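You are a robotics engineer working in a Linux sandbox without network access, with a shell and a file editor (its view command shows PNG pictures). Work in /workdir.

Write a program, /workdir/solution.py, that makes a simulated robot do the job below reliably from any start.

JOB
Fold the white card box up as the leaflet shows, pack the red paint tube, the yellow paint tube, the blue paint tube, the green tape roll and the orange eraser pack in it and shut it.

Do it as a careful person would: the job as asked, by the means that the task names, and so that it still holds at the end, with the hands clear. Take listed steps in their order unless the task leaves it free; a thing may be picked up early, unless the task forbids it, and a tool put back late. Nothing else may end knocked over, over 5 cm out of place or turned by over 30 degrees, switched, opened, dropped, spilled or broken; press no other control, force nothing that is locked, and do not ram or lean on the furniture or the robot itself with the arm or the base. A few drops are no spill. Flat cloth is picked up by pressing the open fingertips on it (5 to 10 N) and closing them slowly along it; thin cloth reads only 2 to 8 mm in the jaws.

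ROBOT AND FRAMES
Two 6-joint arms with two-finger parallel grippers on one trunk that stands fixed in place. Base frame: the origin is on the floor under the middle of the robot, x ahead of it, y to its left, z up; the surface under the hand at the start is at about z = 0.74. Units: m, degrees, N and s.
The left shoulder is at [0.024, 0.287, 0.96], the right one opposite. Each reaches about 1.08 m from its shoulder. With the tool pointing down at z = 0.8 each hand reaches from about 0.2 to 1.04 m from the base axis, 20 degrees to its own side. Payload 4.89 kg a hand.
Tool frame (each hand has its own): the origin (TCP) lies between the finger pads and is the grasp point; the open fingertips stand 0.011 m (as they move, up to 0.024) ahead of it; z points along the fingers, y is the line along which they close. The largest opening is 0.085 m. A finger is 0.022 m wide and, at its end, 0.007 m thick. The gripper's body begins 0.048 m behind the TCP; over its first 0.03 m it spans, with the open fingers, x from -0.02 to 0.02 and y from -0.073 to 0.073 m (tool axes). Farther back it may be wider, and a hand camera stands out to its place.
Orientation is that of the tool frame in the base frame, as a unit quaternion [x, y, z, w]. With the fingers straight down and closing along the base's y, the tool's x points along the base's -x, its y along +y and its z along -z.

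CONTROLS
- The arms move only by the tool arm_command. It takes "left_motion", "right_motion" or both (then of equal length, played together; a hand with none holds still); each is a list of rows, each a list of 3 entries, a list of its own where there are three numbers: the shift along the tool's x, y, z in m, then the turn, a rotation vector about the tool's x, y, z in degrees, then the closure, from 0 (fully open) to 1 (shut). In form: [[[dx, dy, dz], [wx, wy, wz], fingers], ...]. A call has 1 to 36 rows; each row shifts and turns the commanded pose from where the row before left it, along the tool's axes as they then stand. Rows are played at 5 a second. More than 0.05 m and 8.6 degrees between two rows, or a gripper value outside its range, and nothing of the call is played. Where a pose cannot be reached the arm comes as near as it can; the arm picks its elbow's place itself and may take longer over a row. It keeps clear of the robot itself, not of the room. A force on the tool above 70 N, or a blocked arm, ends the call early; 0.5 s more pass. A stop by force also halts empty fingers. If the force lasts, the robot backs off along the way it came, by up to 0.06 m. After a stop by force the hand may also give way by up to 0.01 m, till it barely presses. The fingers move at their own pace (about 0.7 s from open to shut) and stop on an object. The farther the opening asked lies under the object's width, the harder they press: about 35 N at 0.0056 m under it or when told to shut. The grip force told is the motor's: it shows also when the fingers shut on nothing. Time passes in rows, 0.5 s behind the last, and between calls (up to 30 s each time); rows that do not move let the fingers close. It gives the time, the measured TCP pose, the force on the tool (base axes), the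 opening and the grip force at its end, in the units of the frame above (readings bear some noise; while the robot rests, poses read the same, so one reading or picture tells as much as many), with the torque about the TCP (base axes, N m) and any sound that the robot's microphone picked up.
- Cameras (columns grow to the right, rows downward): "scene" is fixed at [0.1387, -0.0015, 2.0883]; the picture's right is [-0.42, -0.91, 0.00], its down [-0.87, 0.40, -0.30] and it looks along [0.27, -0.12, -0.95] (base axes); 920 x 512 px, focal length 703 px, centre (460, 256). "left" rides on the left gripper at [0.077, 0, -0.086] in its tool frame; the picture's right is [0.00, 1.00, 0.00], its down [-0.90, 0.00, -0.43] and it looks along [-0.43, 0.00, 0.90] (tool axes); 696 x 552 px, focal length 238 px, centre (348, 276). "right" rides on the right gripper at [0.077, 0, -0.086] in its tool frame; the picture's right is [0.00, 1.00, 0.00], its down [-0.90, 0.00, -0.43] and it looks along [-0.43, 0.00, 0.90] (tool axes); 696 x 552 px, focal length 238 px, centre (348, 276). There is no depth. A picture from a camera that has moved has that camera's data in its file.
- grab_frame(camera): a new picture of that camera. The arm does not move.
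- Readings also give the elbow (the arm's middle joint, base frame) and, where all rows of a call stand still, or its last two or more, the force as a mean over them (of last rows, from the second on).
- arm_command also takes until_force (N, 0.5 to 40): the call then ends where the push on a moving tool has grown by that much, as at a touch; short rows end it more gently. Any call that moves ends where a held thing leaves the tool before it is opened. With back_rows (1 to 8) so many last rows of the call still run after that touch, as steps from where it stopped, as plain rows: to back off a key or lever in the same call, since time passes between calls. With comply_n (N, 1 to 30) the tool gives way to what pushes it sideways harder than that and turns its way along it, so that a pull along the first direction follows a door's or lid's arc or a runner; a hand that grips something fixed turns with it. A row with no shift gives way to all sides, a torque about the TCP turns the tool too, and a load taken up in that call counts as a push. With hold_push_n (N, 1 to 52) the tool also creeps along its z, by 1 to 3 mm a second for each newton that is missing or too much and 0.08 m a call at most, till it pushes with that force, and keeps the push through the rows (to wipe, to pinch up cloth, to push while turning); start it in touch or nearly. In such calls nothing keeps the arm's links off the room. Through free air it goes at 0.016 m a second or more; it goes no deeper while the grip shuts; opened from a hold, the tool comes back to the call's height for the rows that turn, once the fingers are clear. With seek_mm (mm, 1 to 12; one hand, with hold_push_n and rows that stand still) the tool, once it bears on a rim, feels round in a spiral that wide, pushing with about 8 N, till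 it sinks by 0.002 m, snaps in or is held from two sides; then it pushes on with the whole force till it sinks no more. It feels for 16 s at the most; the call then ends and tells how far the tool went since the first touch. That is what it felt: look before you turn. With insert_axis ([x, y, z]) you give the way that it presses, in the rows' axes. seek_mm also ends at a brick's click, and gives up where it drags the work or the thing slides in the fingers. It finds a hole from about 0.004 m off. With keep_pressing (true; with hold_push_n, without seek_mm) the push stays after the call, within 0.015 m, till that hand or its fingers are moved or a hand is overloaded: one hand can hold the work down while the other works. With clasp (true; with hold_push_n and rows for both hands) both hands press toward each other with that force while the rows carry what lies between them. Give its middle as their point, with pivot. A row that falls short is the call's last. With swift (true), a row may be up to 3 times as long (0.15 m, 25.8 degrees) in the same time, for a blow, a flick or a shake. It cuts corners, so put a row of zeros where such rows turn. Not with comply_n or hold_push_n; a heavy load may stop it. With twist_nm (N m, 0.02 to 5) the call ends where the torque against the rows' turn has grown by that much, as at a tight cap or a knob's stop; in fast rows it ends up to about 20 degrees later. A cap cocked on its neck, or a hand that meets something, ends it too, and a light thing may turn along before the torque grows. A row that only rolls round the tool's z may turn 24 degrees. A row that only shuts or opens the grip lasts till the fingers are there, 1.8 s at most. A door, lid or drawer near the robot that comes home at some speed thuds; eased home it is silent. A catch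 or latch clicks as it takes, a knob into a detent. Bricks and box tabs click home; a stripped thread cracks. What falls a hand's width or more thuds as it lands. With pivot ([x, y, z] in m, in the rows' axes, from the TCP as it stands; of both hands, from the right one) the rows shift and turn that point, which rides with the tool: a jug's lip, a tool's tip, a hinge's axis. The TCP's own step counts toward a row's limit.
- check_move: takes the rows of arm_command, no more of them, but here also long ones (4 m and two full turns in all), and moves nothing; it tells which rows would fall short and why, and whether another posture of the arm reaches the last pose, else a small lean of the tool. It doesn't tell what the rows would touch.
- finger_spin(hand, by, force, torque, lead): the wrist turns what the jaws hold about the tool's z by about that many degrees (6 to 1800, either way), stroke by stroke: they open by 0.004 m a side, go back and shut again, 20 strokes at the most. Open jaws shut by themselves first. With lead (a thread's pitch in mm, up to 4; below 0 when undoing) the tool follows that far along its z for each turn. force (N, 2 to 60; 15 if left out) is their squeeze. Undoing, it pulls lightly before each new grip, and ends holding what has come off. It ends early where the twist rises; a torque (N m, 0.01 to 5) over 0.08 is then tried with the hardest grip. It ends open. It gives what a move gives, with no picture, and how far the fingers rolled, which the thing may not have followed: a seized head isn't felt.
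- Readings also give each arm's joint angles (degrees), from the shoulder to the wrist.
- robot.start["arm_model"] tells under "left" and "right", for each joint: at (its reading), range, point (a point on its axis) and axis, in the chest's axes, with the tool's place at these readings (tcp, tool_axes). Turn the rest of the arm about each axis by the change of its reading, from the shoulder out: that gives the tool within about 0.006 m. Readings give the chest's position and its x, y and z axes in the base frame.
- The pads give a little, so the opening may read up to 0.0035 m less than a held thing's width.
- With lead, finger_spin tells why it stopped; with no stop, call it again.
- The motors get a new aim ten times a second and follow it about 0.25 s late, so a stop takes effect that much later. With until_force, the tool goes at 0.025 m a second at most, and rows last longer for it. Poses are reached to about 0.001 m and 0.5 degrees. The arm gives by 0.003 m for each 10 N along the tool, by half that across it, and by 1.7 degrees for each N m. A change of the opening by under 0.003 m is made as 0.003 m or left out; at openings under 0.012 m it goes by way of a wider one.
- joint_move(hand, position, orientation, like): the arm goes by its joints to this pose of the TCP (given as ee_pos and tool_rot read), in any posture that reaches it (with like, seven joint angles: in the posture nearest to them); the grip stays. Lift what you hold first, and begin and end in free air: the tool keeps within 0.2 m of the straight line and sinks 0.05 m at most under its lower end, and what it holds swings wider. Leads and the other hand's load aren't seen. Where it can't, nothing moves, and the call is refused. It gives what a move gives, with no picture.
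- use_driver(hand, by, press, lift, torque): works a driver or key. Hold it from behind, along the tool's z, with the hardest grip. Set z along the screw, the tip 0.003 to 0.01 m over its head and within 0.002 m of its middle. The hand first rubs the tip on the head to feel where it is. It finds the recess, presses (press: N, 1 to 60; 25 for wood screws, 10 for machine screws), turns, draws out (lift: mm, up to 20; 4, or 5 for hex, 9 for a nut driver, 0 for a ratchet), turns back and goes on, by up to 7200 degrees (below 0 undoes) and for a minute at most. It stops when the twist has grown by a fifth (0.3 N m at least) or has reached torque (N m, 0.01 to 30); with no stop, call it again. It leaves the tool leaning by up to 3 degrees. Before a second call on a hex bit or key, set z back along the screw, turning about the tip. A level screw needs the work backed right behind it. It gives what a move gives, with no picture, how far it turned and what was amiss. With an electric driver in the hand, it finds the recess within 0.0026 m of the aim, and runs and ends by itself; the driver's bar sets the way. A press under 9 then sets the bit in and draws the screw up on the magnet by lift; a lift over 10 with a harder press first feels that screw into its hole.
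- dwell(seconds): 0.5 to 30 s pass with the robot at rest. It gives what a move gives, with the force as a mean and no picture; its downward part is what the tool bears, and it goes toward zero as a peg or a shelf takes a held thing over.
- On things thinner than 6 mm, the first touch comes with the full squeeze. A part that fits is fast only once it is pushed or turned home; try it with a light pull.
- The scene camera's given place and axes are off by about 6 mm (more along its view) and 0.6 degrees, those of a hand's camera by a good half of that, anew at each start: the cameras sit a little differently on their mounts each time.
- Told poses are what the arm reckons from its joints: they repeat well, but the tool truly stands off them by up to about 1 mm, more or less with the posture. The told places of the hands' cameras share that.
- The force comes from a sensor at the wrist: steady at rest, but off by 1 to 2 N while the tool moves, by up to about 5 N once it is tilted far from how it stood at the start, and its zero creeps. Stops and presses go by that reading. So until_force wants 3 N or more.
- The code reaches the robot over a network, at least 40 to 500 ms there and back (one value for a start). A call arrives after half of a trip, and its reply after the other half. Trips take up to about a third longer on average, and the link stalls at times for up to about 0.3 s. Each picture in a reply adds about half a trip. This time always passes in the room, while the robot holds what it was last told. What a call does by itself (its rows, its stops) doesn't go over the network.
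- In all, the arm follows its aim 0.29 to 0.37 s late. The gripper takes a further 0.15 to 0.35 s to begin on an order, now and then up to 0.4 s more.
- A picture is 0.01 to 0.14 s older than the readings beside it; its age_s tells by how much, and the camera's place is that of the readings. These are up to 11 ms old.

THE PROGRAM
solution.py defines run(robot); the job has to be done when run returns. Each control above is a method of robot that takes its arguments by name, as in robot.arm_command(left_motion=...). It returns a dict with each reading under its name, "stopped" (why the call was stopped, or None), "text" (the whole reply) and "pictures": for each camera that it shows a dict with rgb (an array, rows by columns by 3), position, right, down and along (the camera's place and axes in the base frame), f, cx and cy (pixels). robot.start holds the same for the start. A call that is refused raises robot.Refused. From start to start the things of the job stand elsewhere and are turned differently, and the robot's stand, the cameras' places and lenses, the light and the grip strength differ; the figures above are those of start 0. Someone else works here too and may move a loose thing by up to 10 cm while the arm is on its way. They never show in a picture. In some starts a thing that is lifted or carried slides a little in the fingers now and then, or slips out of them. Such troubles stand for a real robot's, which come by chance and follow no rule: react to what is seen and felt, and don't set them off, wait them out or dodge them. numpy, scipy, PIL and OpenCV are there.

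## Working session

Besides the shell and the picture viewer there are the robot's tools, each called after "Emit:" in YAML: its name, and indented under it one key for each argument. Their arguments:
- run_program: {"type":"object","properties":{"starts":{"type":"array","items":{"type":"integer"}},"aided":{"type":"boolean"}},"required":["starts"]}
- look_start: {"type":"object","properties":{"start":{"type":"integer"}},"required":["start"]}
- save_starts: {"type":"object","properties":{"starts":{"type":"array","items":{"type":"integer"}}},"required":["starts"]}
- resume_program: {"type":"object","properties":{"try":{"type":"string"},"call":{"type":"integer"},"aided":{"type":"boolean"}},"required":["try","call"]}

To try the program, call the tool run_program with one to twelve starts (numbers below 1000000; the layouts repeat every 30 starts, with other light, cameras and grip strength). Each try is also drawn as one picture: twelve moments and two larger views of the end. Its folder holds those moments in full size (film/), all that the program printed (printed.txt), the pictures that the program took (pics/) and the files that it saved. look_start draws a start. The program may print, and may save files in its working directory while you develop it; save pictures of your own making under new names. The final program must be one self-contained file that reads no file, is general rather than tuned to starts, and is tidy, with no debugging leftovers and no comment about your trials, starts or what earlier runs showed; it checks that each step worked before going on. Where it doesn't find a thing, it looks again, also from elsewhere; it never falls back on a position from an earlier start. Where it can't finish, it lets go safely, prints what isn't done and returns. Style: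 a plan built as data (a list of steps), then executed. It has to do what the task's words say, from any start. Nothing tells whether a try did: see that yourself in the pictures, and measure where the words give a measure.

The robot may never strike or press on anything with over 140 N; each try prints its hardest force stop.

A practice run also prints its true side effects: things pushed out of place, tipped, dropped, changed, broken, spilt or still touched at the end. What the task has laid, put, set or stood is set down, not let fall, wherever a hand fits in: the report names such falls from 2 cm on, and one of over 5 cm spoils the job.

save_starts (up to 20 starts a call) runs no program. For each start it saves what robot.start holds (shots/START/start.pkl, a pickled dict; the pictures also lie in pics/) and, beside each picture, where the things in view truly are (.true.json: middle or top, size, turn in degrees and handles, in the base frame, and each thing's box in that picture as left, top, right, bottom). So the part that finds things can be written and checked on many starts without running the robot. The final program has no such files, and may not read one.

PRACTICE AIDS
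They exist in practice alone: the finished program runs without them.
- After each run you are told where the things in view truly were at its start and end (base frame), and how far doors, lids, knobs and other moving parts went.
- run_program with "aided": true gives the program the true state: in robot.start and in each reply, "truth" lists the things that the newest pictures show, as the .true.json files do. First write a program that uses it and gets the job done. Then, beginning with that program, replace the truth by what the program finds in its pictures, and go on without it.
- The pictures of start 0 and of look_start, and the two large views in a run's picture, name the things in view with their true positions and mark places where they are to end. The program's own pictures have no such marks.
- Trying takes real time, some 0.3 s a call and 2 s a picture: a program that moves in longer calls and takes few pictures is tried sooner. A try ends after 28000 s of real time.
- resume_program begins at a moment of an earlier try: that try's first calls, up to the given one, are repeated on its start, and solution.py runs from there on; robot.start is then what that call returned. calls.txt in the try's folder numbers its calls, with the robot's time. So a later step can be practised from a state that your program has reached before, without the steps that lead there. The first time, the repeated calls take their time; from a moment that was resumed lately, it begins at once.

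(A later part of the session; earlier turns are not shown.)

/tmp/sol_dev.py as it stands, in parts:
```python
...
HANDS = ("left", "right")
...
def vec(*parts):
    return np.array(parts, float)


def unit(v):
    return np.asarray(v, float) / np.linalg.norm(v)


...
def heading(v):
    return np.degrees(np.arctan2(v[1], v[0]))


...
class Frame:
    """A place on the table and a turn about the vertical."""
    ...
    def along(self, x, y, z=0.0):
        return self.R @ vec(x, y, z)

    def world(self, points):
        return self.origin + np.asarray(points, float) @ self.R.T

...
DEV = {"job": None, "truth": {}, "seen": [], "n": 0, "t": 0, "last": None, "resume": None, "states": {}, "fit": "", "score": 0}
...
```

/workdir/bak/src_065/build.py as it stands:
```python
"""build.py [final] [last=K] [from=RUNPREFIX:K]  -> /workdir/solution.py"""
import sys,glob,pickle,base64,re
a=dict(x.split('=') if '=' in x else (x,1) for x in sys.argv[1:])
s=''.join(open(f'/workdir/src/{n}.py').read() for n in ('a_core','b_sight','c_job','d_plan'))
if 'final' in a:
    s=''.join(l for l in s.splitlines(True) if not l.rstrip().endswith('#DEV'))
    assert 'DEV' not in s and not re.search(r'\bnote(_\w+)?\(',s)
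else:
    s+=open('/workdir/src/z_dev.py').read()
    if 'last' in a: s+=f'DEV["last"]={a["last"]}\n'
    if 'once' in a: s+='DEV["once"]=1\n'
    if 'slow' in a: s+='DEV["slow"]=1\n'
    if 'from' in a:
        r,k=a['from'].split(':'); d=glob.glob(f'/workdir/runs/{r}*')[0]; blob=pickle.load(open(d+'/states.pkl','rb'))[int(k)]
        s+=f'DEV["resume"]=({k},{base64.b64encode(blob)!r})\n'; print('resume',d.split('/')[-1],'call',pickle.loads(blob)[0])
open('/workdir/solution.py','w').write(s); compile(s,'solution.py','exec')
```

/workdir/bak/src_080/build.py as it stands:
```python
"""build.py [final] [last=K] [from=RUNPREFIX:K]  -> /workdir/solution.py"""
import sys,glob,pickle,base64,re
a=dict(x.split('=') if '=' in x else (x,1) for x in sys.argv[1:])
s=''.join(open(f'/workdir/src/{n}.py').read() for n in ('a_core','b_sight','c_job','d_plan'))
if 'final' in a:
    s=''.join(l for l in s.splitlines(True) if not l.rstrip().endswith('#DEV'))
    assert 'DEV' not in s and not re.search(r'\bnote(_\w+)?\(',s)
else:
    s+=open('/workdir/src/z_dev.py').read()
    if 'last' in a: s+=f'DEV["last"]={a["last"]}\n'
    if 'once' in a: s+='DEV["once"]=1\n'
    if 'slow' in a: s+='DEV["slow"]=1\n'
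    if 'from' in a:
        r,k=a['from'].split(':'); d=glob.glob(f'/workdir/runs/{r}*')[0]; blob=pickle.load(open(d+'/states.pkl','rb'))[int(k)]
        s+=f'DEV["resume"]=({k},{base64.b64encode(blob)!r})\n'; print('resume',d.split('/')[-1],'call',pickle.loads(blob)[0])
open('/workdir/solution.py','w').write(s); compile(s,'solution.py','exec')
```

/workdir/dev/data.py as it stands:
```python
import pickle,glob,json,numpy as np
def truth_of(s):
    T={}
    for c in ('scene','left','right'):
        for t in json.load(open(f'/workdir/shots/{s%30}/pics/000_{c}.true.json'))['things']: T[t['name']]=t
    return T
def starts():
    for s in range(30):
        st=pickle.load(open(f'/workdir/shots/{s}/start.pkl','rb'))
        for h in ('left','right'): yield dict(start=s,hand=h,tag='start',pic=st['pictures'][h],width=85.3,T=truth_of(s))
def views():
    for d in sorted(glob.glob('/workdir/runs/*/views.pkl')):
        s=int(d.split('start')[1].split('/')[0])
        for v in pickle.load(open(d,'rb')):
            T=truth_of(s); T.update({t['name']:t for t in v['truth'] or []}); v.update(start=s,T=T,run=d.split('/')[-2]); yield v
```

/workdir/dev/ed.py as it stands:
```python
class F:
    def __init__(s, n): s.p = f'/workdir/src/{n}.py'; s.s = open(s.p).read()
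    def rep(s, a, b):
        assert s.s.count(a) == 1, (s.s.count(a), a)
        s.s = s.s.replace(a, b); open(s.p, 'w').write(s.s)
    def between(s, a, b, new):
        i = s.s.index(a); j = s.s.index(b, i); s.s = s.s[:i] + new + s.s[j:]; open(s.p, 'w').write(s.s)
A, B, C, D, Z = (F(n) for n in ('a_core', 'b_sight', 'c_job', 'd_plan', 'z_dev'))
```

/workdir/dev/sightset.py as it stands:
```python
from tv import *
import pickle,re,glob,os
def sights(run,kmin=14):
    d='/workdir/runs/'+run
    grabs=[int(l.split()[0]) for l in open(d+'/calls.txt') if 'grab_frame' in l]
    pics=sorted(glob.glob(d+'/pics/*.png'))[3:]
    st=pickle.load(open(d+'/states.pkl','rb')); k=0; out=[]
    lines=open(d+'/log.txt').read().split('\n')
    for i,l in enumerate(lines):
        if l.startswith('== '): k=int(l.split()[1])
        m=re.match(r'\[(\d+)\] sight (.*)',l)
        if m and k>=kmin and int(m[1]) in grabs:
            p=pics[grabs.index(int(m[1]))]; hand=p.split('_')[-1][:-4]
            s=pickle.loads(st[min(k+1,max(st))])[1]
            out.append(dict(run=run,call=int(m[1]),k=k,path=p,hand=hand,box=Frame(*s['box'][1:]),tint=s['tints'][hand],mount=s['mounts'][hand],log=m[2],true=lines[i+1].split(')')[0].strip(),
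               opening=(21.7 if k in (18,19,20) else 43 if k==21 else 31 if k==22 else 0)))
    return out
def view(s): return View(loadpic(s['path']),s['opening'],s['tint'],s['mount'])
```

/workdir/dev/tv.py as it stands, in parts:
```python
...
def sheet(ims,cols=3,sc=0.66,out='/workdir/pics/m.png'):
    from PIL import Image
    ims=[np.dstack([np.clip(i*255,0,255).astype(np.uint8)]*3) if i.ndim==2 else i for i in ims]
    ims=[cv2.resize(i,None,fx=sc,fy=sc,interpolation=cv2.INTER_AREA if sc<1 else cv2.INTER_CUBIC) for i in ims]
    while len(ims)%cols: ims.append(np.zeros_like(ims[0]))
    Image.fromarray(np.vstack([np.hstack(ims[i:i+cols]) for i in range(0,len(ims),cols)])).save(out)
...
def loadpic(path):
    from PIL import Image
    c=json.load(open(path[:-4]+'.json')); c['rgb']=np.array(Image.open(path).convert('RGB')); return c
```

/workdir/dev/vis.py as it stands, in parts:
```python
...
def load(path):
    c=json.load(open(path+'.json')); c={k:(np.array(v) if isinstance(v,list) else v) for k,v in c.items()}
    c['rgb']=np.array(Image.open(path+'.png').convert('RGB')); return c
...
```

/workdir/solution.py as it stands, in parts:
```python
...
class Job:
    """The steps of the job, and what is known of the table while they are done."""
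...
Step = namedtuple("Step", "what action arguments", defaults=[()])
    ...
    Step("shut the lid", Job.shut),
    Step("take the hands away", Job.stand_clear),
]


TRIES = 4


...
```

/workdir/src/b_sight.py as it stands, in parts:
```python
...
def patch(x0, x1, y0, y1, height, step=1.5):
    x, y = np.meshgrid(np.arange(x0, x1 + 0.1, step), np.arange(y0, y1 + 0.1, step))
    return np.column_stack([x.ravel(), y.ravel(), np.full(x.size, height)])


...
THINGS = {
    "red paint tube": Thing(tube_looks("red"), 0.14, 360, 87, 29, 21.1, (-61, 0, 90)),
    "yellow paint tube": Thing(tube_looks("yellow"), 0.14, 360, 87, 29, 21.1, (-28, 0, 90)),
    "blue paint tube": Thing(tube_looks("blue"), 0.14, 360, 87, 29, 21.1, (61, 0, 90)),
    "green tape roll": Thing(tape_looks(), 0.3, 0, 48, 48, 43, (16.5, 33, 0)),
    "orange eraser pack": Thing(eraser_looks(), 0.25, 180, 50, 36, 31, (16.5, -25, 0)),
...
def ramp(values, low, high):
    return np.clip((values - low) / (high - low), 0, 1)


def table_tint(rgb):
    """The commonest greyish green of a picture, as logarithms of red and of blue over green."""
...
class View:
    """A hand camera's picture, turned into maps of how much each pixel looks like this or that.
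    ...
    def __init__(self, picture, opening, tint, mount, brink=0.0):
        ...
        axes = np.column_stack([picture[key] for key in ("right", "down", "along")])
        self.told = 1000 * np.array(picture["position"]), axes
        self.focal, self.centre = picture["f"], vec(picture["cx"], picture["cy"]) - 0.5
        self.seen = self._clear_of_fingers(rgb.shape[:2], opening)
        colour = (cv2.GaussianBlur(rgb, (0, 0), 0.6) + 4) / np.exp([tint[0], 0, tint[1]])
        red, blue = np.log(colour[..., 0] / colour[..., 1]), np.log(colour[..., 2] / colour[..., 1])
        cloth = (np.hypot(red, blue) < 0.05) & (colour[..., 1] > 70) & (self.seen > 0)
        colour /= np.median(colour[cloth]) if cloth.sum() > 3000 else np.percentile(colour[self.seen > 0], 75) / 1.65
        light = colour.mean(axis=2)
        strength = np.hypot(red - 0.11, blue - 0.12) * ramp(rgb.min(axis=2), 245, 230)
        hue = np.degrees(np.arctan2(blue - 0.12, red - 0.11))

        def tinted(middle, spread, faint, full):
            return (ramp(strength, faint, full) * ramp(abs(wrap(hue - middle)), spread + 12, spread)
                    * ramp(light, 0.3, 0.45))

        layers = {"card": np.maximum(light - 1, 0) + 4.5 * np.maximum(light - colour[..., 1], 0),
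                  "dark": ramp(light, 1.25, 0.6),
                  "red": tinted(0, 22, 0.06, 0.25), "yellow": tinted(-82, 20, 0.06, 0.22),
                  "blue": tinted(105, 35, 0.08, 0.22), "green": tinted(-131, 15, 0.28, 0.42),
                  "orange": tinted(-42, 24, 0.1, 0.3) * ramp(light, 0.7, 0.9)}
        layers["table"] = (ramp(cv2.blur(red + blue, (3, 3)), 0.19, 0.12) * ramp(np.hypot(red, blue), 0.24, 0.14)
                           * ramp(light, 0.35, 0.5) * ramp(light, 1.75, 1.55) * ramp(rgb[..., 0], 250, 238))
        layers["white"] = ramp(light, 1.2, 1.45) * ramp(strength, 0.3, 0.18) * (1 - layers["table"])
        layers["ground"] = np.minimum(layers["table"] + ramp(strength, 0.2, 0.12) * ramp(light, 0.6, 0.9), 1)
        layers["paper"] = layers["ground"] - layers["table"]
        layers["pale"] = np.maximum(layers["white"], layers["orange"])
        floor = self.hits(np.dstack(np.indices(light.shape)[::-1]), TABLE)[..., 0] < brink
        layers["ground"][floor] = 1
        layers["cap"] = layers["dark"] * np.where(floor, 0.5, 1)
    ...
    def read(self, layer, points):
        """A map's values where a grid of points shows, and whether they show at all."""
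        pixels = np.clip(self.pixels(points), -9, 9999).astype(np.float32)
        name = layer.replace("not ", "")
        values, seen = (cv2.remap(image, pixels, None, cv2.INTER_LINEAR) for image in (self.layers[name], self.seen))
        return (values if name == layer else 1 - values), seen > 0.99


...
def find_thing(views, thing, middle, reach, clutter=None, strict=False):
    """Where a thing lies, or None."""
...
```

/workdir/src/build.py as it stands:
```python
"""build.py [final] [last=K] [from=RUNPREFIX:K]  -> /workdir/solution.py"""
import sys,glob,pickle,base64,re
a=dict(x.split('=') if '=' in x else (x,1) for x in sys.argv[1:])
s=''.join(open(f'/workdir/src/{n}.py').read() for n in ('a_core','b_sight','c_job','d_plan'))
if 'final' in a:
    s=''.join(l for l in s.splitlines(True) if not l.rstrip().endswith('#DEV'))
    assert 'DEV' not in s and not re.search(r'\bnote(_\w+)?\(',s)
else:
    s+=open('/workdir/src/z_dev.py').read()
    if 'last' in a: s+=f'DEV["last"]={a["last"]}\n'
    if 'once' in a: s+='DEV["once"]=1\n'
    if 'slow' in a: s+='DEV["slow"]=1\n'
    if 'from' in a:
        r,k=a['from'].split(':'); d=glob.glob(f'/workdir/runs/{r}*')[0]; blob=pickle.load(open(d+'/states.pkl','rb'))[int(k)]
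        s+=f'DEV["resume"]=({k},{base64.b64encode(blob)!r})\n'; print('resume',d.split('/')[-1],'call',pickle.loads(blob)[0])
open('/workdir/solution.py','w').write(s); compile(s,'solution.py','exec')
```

View /workdir/pics/m1.png

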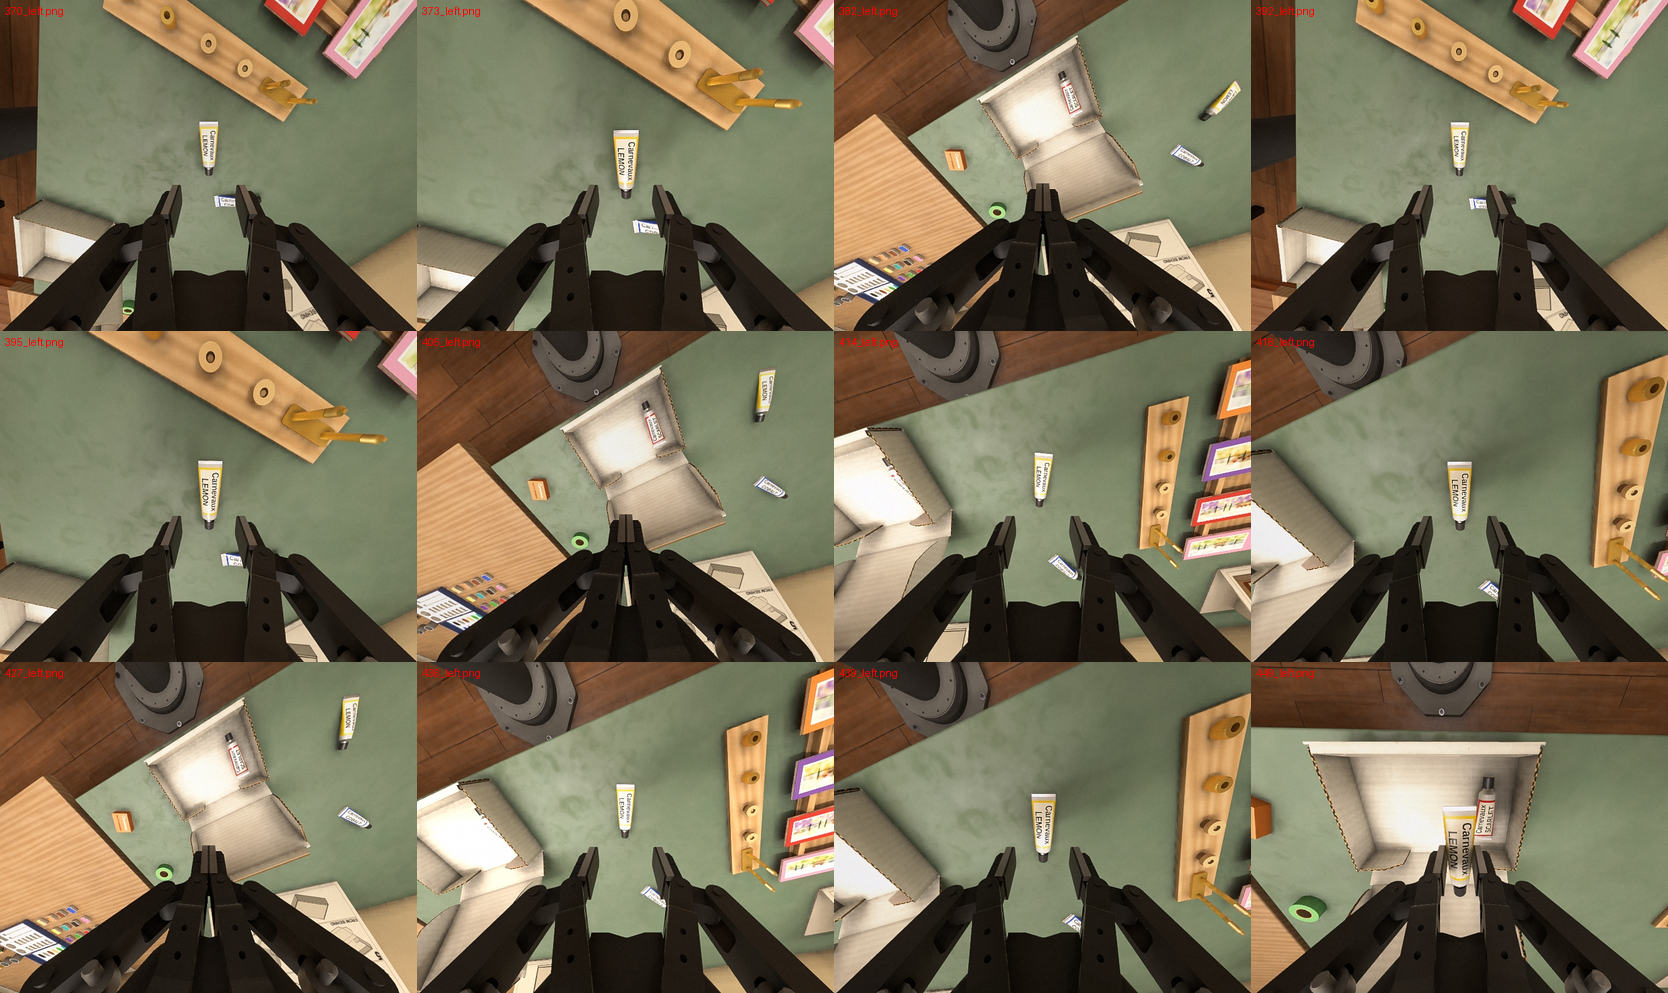

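View /workdir/pics/m2.png

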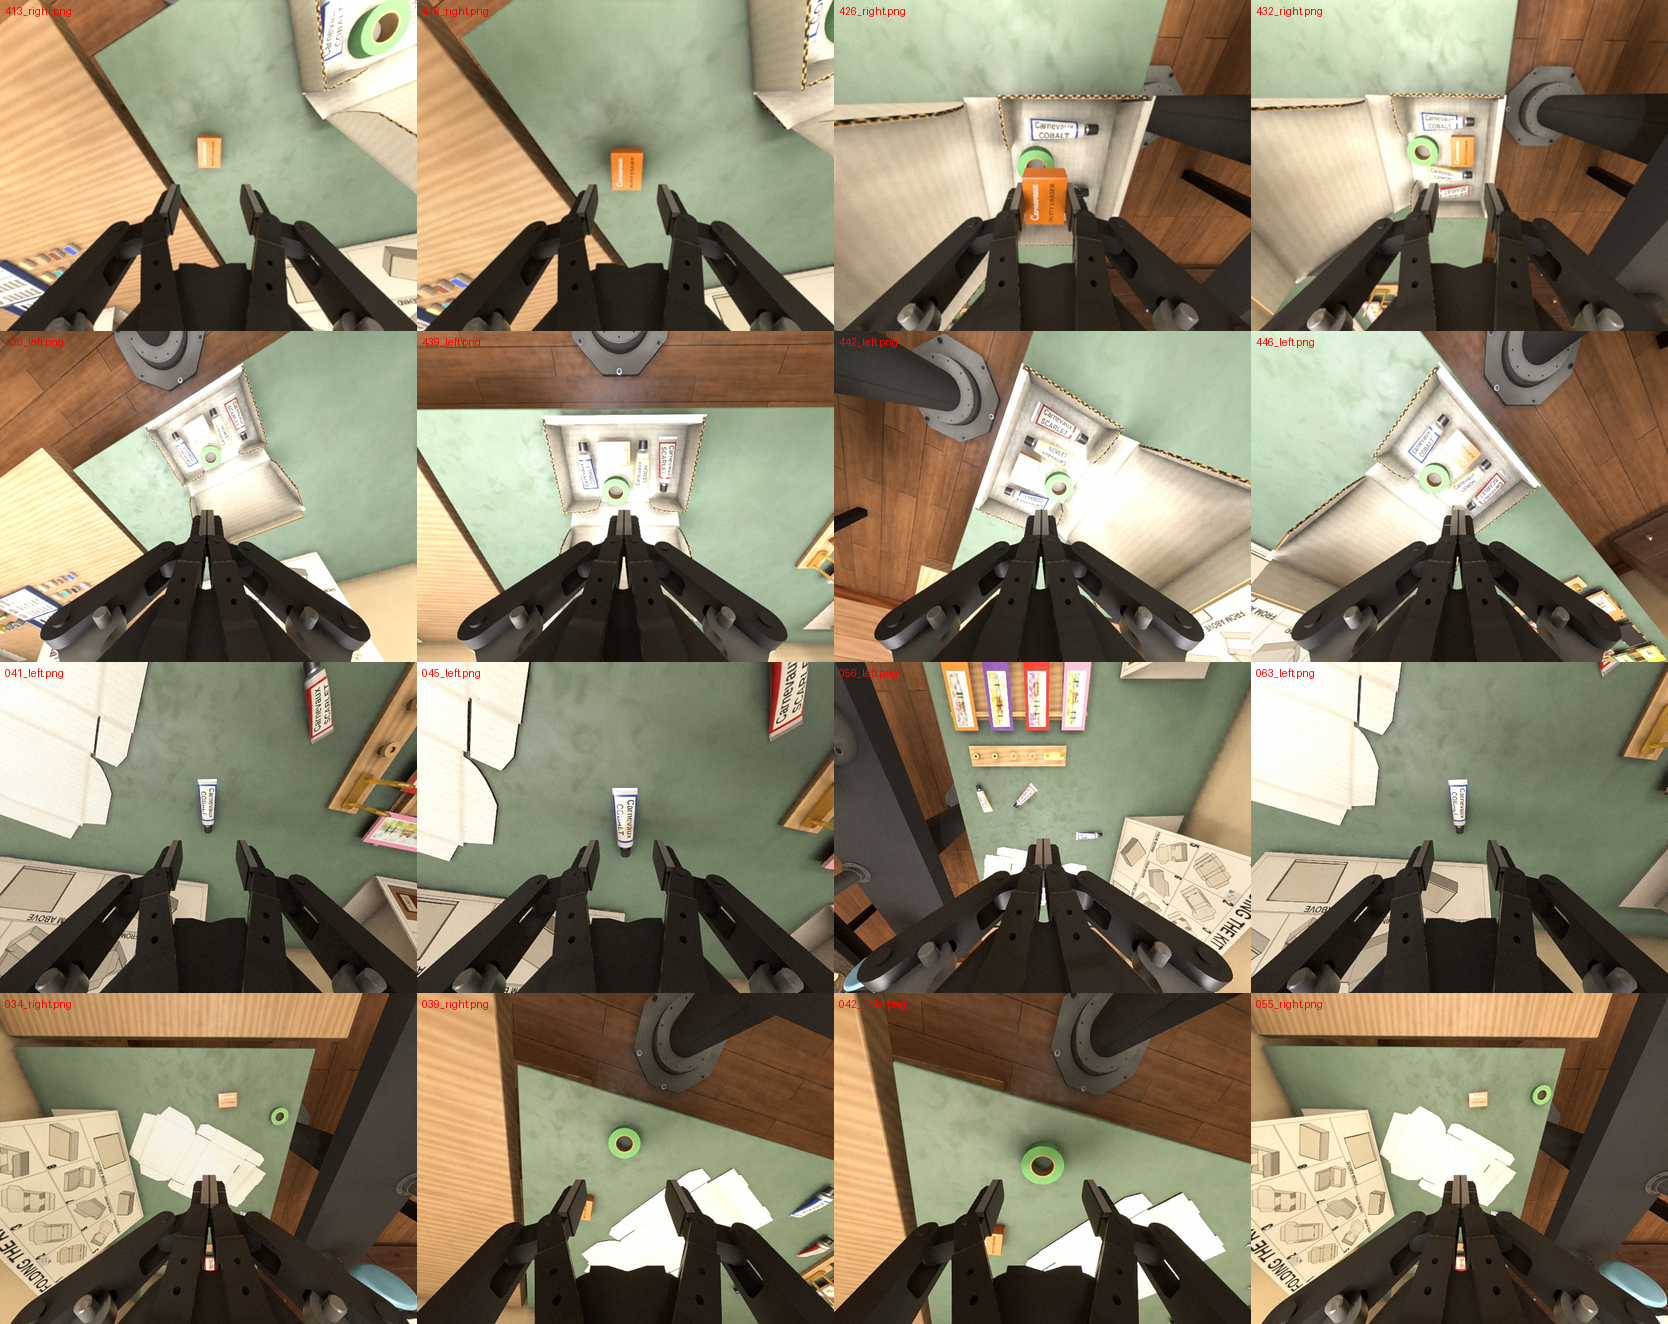

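```bash
cd /workdir/dev; cat thingtest.py; cat tv.py | head -30; cat > tapecol.py <<'E'
from tv import *
import glob
d='/workdir/runs/091_start626/pics/'
tint=table_tint(loadpic(sorted(glob.glob(d+'*_left.png'))[1])['rgb']); print(tint)
for n,(cx,cy),(tx,ty) in (('439_left',(332,268),(520,200)),('442_left',(375,257),(520,100)),('446_left',(305,245),(120,150))):
    pic=loadpic(d+n+'.png'); rgb=pic['rgb'].astype(float)
    for name,(x,y) in (('tape',(cx+17,cy)),('tape',(cx-17,cy)),('tape',(cx,cy-17)),('table',(tx,ty))):
        c=rgb[y-1:y+2,x-1:x+2].reshape(-1,3).mean(0); col=(c+4)/np.exp([tint[0],0,tint[1]]); r,b=np.log(col[0]/col[1]),np.log(col[2]/col[1])
        print(n,name,c.round(),'str %.2f hue %.0f'%(np.hypot(r-.11,b-.12),np.degrees(np.arctan2(b-.12,r-.11))))
E
PYTHONPATH=/workdir/dev:$PYTHONPATH python3 tapecol.py
```

```text
from sightset import *
from multiprocessing import Pool
cv2.setNumThreads(1)
def cases(run):
    d='/workdir/runs/'+run; st=pickle.load(open(d+'/states.pkl','rb'))
    grabs=[int(l.split()[0]) for l in open(d+'/calls.txt') if 'grab_frame' in l]; pics=sorted(glob.glob(d+'/pics/*.png'))[3:]
    s=pickle.loads(st[min(4,max(st))])[1]; out=[]; last=0; used=set()
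    for l in open(d+'/log.txt'):
        m=re.match(r'\[(\d+)\]|== .*@call (\d+)',l)
        if m: last=int(m[1] or m[2])
        m=re.match(r'\s+(\w+) (120|58|put) \((\S+) (\S+) (\S+)\) (\S+) true \((\S+) (\S+) (\S+)\)',l)
        if m:
            name=[n for n in THINGS if n.startswith(m[1])][0]; e=Frame(vec(float(m[3]),float(m[4]),740),float(m[5]))
            T=Frame(e.at(float(m[7]),float(m[8])),e.yaw+float(m[9])); h=40 if m[2]=='put' else int(m[2])
            for g,p in zip(grabs,pics):
                if g>last and g<last+14 and g not in used:
                    c=1000*np.array(json.load(open(p[:-4]+'.json'))['position'])
                    if np.linalg.norm(c[:2]-T.origin[:2])<125 and abs(c[2]-740-106-(120 if h==40 else h))<14:
                        used.add(g); hand=p.split('_')[-1][:-4]
                        out.append(dict(run=run,path=p,name=name,T=T,h=h,tint=s['tints'][hand],mount=s['mounts'][hand],brink=s['room'][0,0])); break
    return out
def one(c):
    th=THINGS[c['name']]; v=View(loadpic(c['path']),th.width+20,c['tint'],c['mount'],c['brink'])
    p=find_thing([v],th,c['T'].origin+vec(3,-2,0),c['h']); return err(p,c['T'],th.symmetry),DEV['score']
if __name__=='__main__':
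    C=[c for r in sorted(glob.glob('/workdir/runs/0[678]*')) if int(r[14:17]) in (68,69,70,72,80) for c in cases(r[14:])]
    st=pickle.loads(pickle.load(open('/workdir/runs/087_start194/states.pkl','rb'))[18])[1]
    for n,h in ((341,120),(344,58)): C.append(dict(run='194',path=f'/workdir/runs/086_start194/pics/{n}_left.png',name='red paint tube',T=Frame(vec(466,292,740),-37),h=h,tint=st['tints']['left'],mount=st['mounts']['left'],brink=450))
    R=Pool(os.cpu_count()).map(one,C)
    for n in THINGS:
        for h in (120,58,40):
            r=[x for c,x in zip(C,R) if c['name']==n and c['h']==h]; E=np.array([e for e,s in r if e is not None])
            print(n[:3],h,len(r),'none',len(r)-len(E),'mean',E.mean(0),'max',abs(E).max(0),'score',np.round(np.percentile([s for e,s in r],[0,10,50]),2).tolist())
    for c,(e,s) in zip(C,R):
        if e is None or abs(e[:2]).max()>6 or abs(e[2])>8: print(c['path'][14:],c['name'][:3],c['h'],e,round(s,2))
import sys,time; sys.path.insert(0,'/workdir/dev')
from data import *
DEV={}
exec(open('/workdir/src/a_core.py').read()+open('/workdir/src/b_sight.py').read())
np.set_printoptions(precision=1,suppress=True,linewidth=170)
def tf(t): return Frame([t['centre'][0]*1000,t['centre'][1]*1000,740],t['yaw'])
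def err(a,b,sym=360):
    if a is None: return None
    return np.r_[b.local(a.origin)[:2], wrap((a.yaw-b.yaw)*360/sym)*sym/360 if sym else 0]
def mk(v,mount=None,tint=None): return View(v['pic'],v['width'],table_tint(v['pic']['rgb']) if tint is None else tint,np.zeros(6) if mount is None else mount)
def sheet(ims,cols=3,sc=0.66,out='/workdir/pics/m.png'):
    from PIL import Image
    ims=[np.dstack([np.clip(i*255,0,255).astype(np.uint8)]*3) if i.ndim==2 else i for i in ims]
    ims=[cv2.resize(i,None,fx=sc,fy=sc,interpolation=cv2.INTER_AREA if sc<1 else cv2.INTER_CUBIC) for i in ims]
    while len(ims)%cols: ims.append(np.zeros_like(ims[0]))
    Image.fromarray(np.vstack([np.hstack(ims[i:i+cols]) for i in range(0,len(ims),cols)])).save(out)
def draw(v,rgb,rims,box,reach=3):
    im=(rgb*(0.5+0.5*v.seen[...,None])).astype(np.uint8).copy()
    for p in v.pixels(box.world(rim_points(v,rims,box)[0])): cv2.circle(im,tuple(np.int32(np.clip(p,-99,999)+.5)),1,(255,0,0),-1)
    for p in find_edges(v,rims,box,reach)[2]: cv2.circle(im,tuple(np.int32(p+.5)),0,(0,0,255),-1)
    return im
def loadpic(path):
    from PIL import Image
    c=json.load(open(path[:-4]+'.json')); c['rgb']=np.array(Image.open(path).convert('RGB')); return c
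[-0.1 -0.2]
439_left tape [220. 255. 209.] str 0.22 hue -133
439_left tape [229. 253. 217.] str 0.16 hue -132
439_left tape [216. 254. 204.] str 0.24 hue -132
439_left table [166. 190. 160.] str 0.19 hue -135
442_left tape [230. 253. 218.] str 0.15 hue -131
442_left tape [218. 254. 206.] str 0.23 hue -132
442_left tape [209. 250. 197.] str 0.27 hue -132
442_left table [184. 207. 177.] str 0.17 hue -135
446_left tape [212. 253. 197.] str 0.27 hue -130
446_left tape [218. 253. 206.] str 0.23 hue -132
446_left tape [219. 254. 207.] str 0.22 hue -132
446_left table [210. 228. 203.] str 0.12 hue -138
```

```bash
cd /workdir/dev; cp -r ../src ../bak/src_090; cat > tapetest.py <<'E'
from sightset import *
from multiprocessing import Pool
cv2.setNumThreads(1)
def one(d):
    P=sorted(glob.glob(d+'/pics/*.png'))[3:]; out=[]
    tint={h:table_tint(loadpic([p for p in P if h in p][0])['rgb']) for h in HANDS}
    for p in P:
        j=json.load(open(p[:-4]+'.json')); c=1000*np.array(j['position']); hand=p.split('_')[-1][:-4]
        z=c[2]-740-106
        if abs(j['along'][2]+0.9)<0.02 and (abs(z-120)<14 or abs(z-58)<12):
            pic=loadpic(p); dark=(pic['rgb'][305:325].max(axis=2).mean(axis=0)<70)
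            v=View(pic,68,tint[hand],np.zeros(6)); tcp=c+77*unit(np.array(j['along'])*(1,1,0))
            f=find_thing([v],THINGS['green tape roll'],tcp*(1,1,0)+(0,0,740),45)
            out.append((int(os.path.basename(p)[:3]),round(DEV['score'],2)))
    v=View(loadpic(P[-1]),0,tint['right'],np.zeros(6)); j=loadpic(P[-1]); fw=unit(np.array(j['along'])*(1,1,0)); tcp=1000*np.array(j['position'])+77*fw
    box=Frame(vec(0,0,0),heading(fw)-90); box=Frame(tcp*(1,1,0)+(0,0,740)-box.along(55,37),box.yaw)
    t,s=v.read('green',box.world(patch(-85,85,-55,55,20))[None])
    return d[14:],round(float((t*s).mean()),3),[s for n,s in out if s>0.08]
if __name__=='__main__':
    D=[r for r in sorted(glob.glob('/workdir/runs/0[89]*')) if int(r[14:17]) in (80,86,90,91)]
    for r in Pool(2).map(one,D): print(*r)
E
PYTHONPATH=/workdir/dev:$PYTHONPATH python3 tapetest.py > /tmp/a.txt
python3 - <<'E'
from ed import *
B.rep('''"blue": tinted(105, 35, 0.08, 0.22), "green": tinted(-131, 15, 0.28, 0.42),
''','''"blue": tinted(105, 35, 0.08, 0.22),
                  "green": np.maximum(tinted(-131, 15, 0.28, 0.42), tinted(-131, 8, 0.15, 0.2) * ramp(light, 1.2, 1.3)),
''')
E
PYTHONPATH=/workdir/dev:$PYTHONPATH python3 tapetest.py > /tmp/b.txt; paste -d'\n' /tmp/a.txt /tmp/b.txt
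```

```text
080_start36 0.019 [0.92, 0.87, 0.92, 0.25, 0.27, 0.11, 0.12, 0.12, 0.92, 0.27, 0.92, 0.15, 0.25, 0.95, 0.95, 0.23]
080_start36 0.019 [0.92, 0.87, 0.92, 0.25, 0.27, 0.11, 0.12, 0.12, 0.92, 0.27, 0.91, 0.15, 0.25, 0.95, 0.95, 0.23]
080_start42 0.016 [0.97, 0.96, 0.97, 0.11, 0.12, 0.98, 0.96, 0.98, 0.13, 0.24, 0.92, 0.22]
080_start42 0.017 [0.97, 0.96, 0.97, 0.11, 0.12, 0.98, 0.96, 0.98, 0.13, 0.24, 0.93, 0.22]
080_start54 0.016 [0.98, 0.97, 0.97, 0.09, 0.1, 0.97, 0.96, 0.98, 0.11, 0.24, 0.91, 0.24]
080_start54 0.016 [0.98, 0.97, 0.97, 0.09, 0.1, 0.97, 0.96, 0.98, 0.11, 0.24, 0.91, 0.24]
080_start55 0.018 [0.11, 0.1, 0.09, 0.11, 0.96, 0.93, 0.96, 0.11, 0.25, 0.84, 0.25]
080_start55 0.018 [0.11, 0.1, 0.09, 0.11, 0.96, 0.93, 0.96, 0.11, 0.25, 0.83, 0.25]
080_start57 0.016 [1.0, 0.99, 1.0, 0.1, 0.13, 0.1, 0.13, 1.0, 0.99, 0.99, 0.11, 0.98, 0.9, 0.94, 0.86, 0.24]
080_start57 0.016 [1.0, 0.99, 1.0, 0.1, 0.13, 0.1, 0.13, 1.0, 0.99, 0.99, 0.11, 0.98, 0.95, 0.95, 0.86, 0.24]
080_start58 0.0 [0.11, 0.1]
080_start58 0.0 [0.11, 0.1]
086_start101 0.018 [0.1, 0.13, 0.13, 0.13, 0.11, 0.11, 0.11, 0.98, 0.98, 0.97, 0.12, 0.24, 0.89, 0.89, 0.25]
086_start101 0.018 [0.1, 0.13, 0.13, 0.13, 0.11, 0.11, 0.11, 0.98, 0.98, 0.97, 0.12, 0.24, 0.88, 0.89, 0.25]
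086_start132 0.018 [0.09, 0.94, 0.89, 0.94, 0.09, 0.11, 0.11, 0.95, 0.9, 0.95, 0.13, 0.24, 0.84, 0.25]
086_start132 0.019 [0.09, 0.94, 0.89, 0.94, 0.09, 0.11, 0.11, 0.95, 0.9, 0.95, 0.13, 0.24, 0.81, 0.25]
086_start163 0.018 [0.11, 0.1, 0.25, 0.21, 0.1, 0.1, 0.13, 0.97, 0.94, 0.97, 0.11, 0.6, 0.94, 0.25]
086_start163 0.019 [0.11, 0.1, 0.25, 0.21, 0.1, 0.1, 0.13, 0.97, 0.94, 0.97, 0.11, 0.59, 0.93, 0.25]
086_start194 0.019 [0.1, 0.12, 0.12, 0.95, 0.91, 0.96, 0.35, 0.18, 0.2, 0.09, 0.24, 0.61, 0.18, 0.44, 0.25]
086_start194 0.02 [0.1, 0.12, 0.12, 0.95, 0.91, 0.96, 0.92, 0.19, 0.2, 0.09, 0.24, 0.96, 0.18, 0.44, 0.26]
086_start225 0.019 [0.1, 0.95, 0.92, 0.95, 0.1, 0.1, 0.1, 0.94, 0.92, 0.96, 0.1, 0.84, 0.59, 0.47, 0.45, 0.24]
086_start225 0.02 [0.1, 0.95, 0.92, 0.95, 0.1, 0.1, 0.1, 0.94, 0.92, 0.96, 0.1, 0.83, 0.65, 0.53, 0.45, 0.25]
086_start256 0.017 [0.14, 0.11, 0.12, 0.1, 0.96, 0.94, 0.97, 0.11, 0.24, 0.91, 0.24]
086_start256 0.017 [0.14, 0.11, 0.12, 0.1, 0.96, 0.94, 0.97, 0.11, 0.24, 0.92, 0.24]
090_start306 0.017 [0.97, 0.97, 0.97, 0.24, 0.26, 0.12, 0.11, 0.12, 0.11, 0.98, 0.97, 0.98, 0.14, 0.24, 0.94, 0.22]
090_start306 0.017 [0.97, 0.97, 0.97, 0.24, 0.26, 0.12, 0.11, 0.12, 0.11, 0.98, 0.97, 0.98, 0.14, 0.24, 0.94, 0.22]
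090_start320 0.016 [0.14, 0.13, 0.97, 0.98, 0.98, 0.14, 0.13, 0.98, 0.98, 0.98, 0.14, 0.93, 0.96, 0.24]
090_start320 0.017 [0.14, 0.13, 0.97, 0.98, 0.98, 0.14, 0.13, 0.98, 0.98, 0.98, 0.14, 0.92, 0.96, 0.24]
090_start344 0.017 [0.09, 0.1, 0.12, 0.12, 0.96, 0.94, 0.97, 0.24, 0.93, 0.24]
090_start344 0.017 [0.09, 0.1, 0.12, 0.12, 0.96, 0.94, 0.97, 0.24, 0.93, 0.24]
090_start377 0.019 [0.94, 0.91, 0.14, 0.11, 0.95, 0.93, 0.95, 0.12, 0.25, 0.9, 0.25]
090_start377 0.019 [0.94, 0.91, 0.14, 0.11, 0.95, 0.93, 0.95, 0.12, 0.25, 0.89, 0.25]
090_start419 0.018 [0.1, 0.94, 0.92, 0.95, 0.13, 0.12, 0.11, 0.13, 0.95, 0.93, 0.96, 0.13, 0.25, 0.95, 0.95, 0.23]
090_start419 0.018 [0.1, 0.94, 0.92, 0.95, 0.13, 0.12, 0.11, 0.13, 0.95, 0.93, 0.96, 0.13, 0.25, 0.95, 0.96, 0.23]
090_start451 0.018 [0.11, 0.11, 0.1, 0.1, 0.97, 0.98, 0.96, 0.1, 0.25, 0.66, 0.21, 0.52, 0.25]
090_start451 0.018 [0.11, 0.11, 0.1, 0.1, 0.97, 0.98, 0.96, 0.1, 0.25, 0.94, 0.21, 0.84, 0.25]
091_start480 0.016 [0.1, 0.97, 0.97, 0.97, 0.13, 0.1, 0.1, 0.13, 0.97, 0.96, 0.97, 0.24, 0.92, 0.24]
091_start480 0.017 [0.1, 0.97, 0.97, 0.97, 0.13, 0.1, 0.1, 0.13, 0.97, 0.96, 0.97, 0.24, 0.92, 0.24]
091_start519 0.019 [0.09, 0.94, 0.89, 0.93, 0.1, 0.11, 0.1, 0.1, 0.11, 0.11, 0.09, 0.93, 0.89, 0.95, 0.1, 0.13, 0.25, 0.93, 0.23]
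091_start519 0.019 [0.09, 0.94, 0.89, 0.93, 0.1, 0.11, 0.1, 0.1, 0.11, 0.11, 0.09, 0.93, 0.89, 0.95, 0.1, 0.13, 0.25, 0.94, 0.23]
091_start561 0.018 [0.13, 0.23, 0.11, 0.97, 0.95, 0.97, 0.14, 0.09, 0.1, 0.24, 0.25, 0.1, 0.11, 0.98, 0.96, 0.97, 0.14, 0.6, 0.9, 0.88, 0.25]
091_start561 0.018 [0.13, 0.23, 0.11, 0.97, 0.95, 0.97, 0.14, 0.09, 0.1, 0.24, 0.25, 0.1, 0.11, 0.98, 0.96, 0.97, 0.14, 0.59, 0.89, 0.88, 0.25]
091_start594 0.018 [0.95, 0.93, 0.95, 0.09, 0.1, 0.95, 0.92, 0.96, 0.11, 0.24, 0.92, 0.92, 0.96, 0.24]
091_start594 0.019 [0.95, 0.93, 0.95, 0.09, 0.1, 0.95, 0.92, 0.96, 0.11, 0.24, 0.93, 0.93, 0.96, 0.24]
091_start626 0.017 [0.96, 0.95, 0.91, 0.14, 0.12, 0.1, 0.77, 0.94, 0.97, 0.1, 0.22, 0.18, 0.19, 0.14, 0.25]
091_start626 0.017 [0.96, 0.95, 0.91, 0.14, 0.12, 0.1, 0.77, 0.94, 0.97, 0.1, 0.22, 0.24, 0.25, 0.14, 0.25]
091_start643 0.018 [0.1, 0.24, 0.21, 0.12, 0.1, 0.1, 0.13, 0.97, 0.97, 0.97, 0.11, 0.24, 0.95, 0.25]
091_start643 0.018 [0.1, 0.24, 0.21, 0.12, 0.1, 0.1, 0.13, 0.97, 0.97, 0.97, 0.11, 0.24, 0.95, 0.25]
```

```bash
cd /workdir/dev; cat > t626.py <<'E'
from tv import *
import glob
d='/workdir/runs/091_start626/pics/'
tint=table_tint(loadpic(sorted(glob.glob(d+'*_left.png'))[1])['rgb']); ims=[]
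for n in ('439_left','442_left','446_left'):
    v=View(loadpic(d+n+'.png'),0,tint,np.zeros(6),450)
    f=find_thing([v],THINGS['green tape roll'],vec(530,27,740),85); print(n,f and f.origin,DEV['score']); ims.append(v.layers['green'])
sheet(ims,3,0.6)
E
PYTHONPATH=/workdir/dev:$PYTHONPATH python3 t626.py
```

```text
439_left None 0.24658139050006866
442_left None 0.24117618799209595
446_left None 0.15663433074951172
```

View /workdir/pics/m.png

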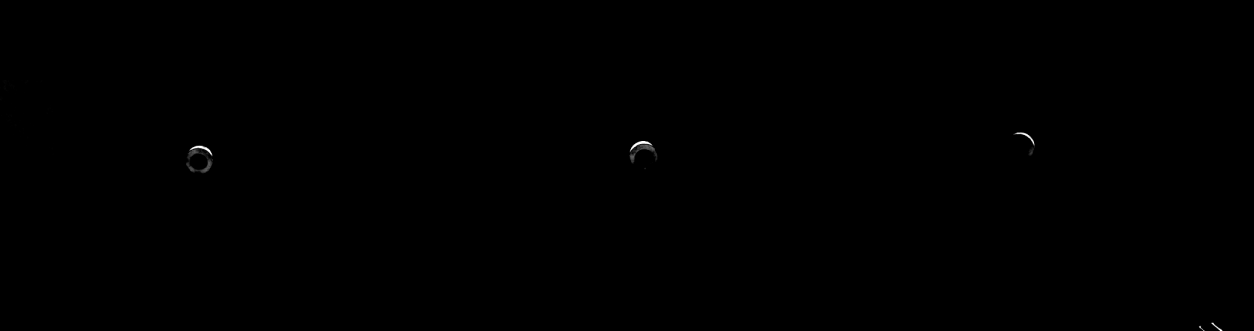

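```bash
cd /workdir/dev; python3 - <<'E'
from ed import *
B.rep('''"blue": tinted(105, 35, 0.08, 0.22),
                  "green": np.maximum(tinted(-131, 15, 0.28, 0.42), tinted(-131, 8, 0.15, 0.2) * ramp(light, 1.2, 1.3)),
                  "orange": tinted(-42, 24, 0.1, 0.3) * ramp(light, 0.7, 0.9)}
''','''"blue": tinted(105, 35, 0.08, 0.22), "orange": tinted(-42, 24, 0.1, 0.3) * ramp(light, 0.7, 0.9),
                  "green": np.maximum(tinted(-131, 15, 0.28, 0.42), tinted(-131, 8, 0.14, 0.2) * glare)}
''')
B.rep('''        light = colour.mean(axis=2)
''','''        light, glare = colour.mean(axis=2), ramp(rgb[..., 1], 236, 248)
''')
E
PYTHONPATH=/workdir/dev:$PYTHONPATH python3 t626.py; PYTHONPATH=/workdir/dev:$PYTHONPATH python3 tapetest.py > /tmp/b.txt; diff /tmp/a.txt /tmp/b.txt | grep '^>' | grep "194\|451\|626\|225\|132"; awk '{print $2}' /tmp/b.txt | sort | tail -2;  PYTHONPATH=/workdir/dev:$PYTHONPATH python3 roomtest.py | grep -v '\[\]$'
```

```text
439_left [568.  11. 740.] 0.6619588732719421
442_left [566.  14. 740.] 0.4885815680027008
446_left [569.  11. 740.] 0.9784735441207886
> 086_start194 0.019 [0.1, 0.12, 0.12, 0.95, 0.91, 0.96, 0.95, 0.66, 0.97, 0.09, 0.24, 0.96, 0.58, 0.97, 0.25]
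> 086_start225 0.019 [0.1, 0.95, 0.92, 0.95, 0.1, 0.1, 0.1, 0.94, 0.92, 0.96, 0.1, 0.83, 0.96, 0.97, 0.97, 0.25]
> 090_start451 0.018 [0.11, 0.11, 0.1, 0.1, 0.97, 0.98, 0.96, 0.1, 0.25, 0.96, 0.92, 0.98, 0.25]
> 091_start626 0.017 [0.96, 0.95, 0.96, 0.14, 0.12, 0.1, 0.95, 0.94, 0.97, 0.1, 0.24, 0.68, 0.49, 0.97, 0.25]
0.019
0.019
0 065_start0 [297.0, -456.0, 837.0, 280.0] 416 [('blu', None, 0.16)]
0 091_start480 [304.0, -442.0, 836.0, 286.0] 416 [('blu', None, 0.1)]
1 090_start451 [404.0, -353.0, 892.0, 391.0] 501 [('red', None, 0.19), ('yel', None, 0.15)]
3 070_start33 [395.0, -451.0, 903.0, 277.0] 434 [('yel', None, 0.12)]
7 070_start37 [347.0, -456.0, 855.0, 288.0] 399 [('red', None, 0.12)]
11 086_start101 [356.0, -452.0, 876.0, 280.0] 419 [('red', None, 0.15)]
12 086_start132 [450.0, -354.0, 962.0, 386.0] 503 [('ora', None, 0.38)]
14 086_start194 [446.0, -257.0, 990.0, 491.0] 508 [('ora', None, 0.14)]
15 086_start225 [343.0, -356.0, 883.0, 384.0] 427 [('ora', None, 0.4)]
16 065_start16 [451.0, -361.0, 955.0, 379.0] 517 [('ora', None, 0.4)]
16 086_start256 [444.0, -353.0, 940.0, 383.0] 517 [('ora', None, 0.27)]
17 090_start377 [298.0, -356.0, 826.0, 388.0] 358 [('yel', None, 0.21)]
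21 069_start21 [298.0, -306.0, 838.0, 434.0] 343 [('yel', None, 0.17)]
21 091_start561 [294.0, -303.0, 830.0, 433.0] 343 [('yel', None, 0.21)]
23 072_start53 [298.0, -402.0, 822.0, 330.0] 409 [('ora', None, 0.42)]
```

```bash
cd /workdir; cd dev; python3 - <<'E'
from ed import *
D.rep("TRIES = 4","TRIES = 7")
D.rep('''    Step("take the hands away", Job.stand_clear),
]


TRIES = 7
''','''    Step("take the hands away", Job.stand_clear),
]
TRIES = 7
''')
E
cd ..; python3 src/build.py final; awk 'length>120' solution.py | wc -l; diff solution.py bak/final_090.py; cp solution.py bak/final_092.py
```

```text
0
396c396
<         light, glare = colour.mean(axis=2), ramp(rgb[..., 1], 236, 248)
---
>         light = colour.mean(axis=2)
407,408c407,408
<                   "blue": tinted(105, 35, 0.08, 0.22), "orange": tinted(-42, 24, 0.1, 0.3) * ramp(light, 0.7, 0.9),
<                   "green": np.maximum(tinted(-131, 15, 0.28, 0.42), tinted(-131, 8, 0.14, 0.2) * glare)}
---
>                   "blue": tinted(105, 35, 0.08, 0.22), "green": tinted(-131, 15, 0.28, 0.42),
>                   "orange": tinted(-42, 24, 0.1, 0.3) * ramp(light, 0.7, 0.9)}
1486c1486,1488
< TRIES = 7
---
> 
> 
> TRIES = 4
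```

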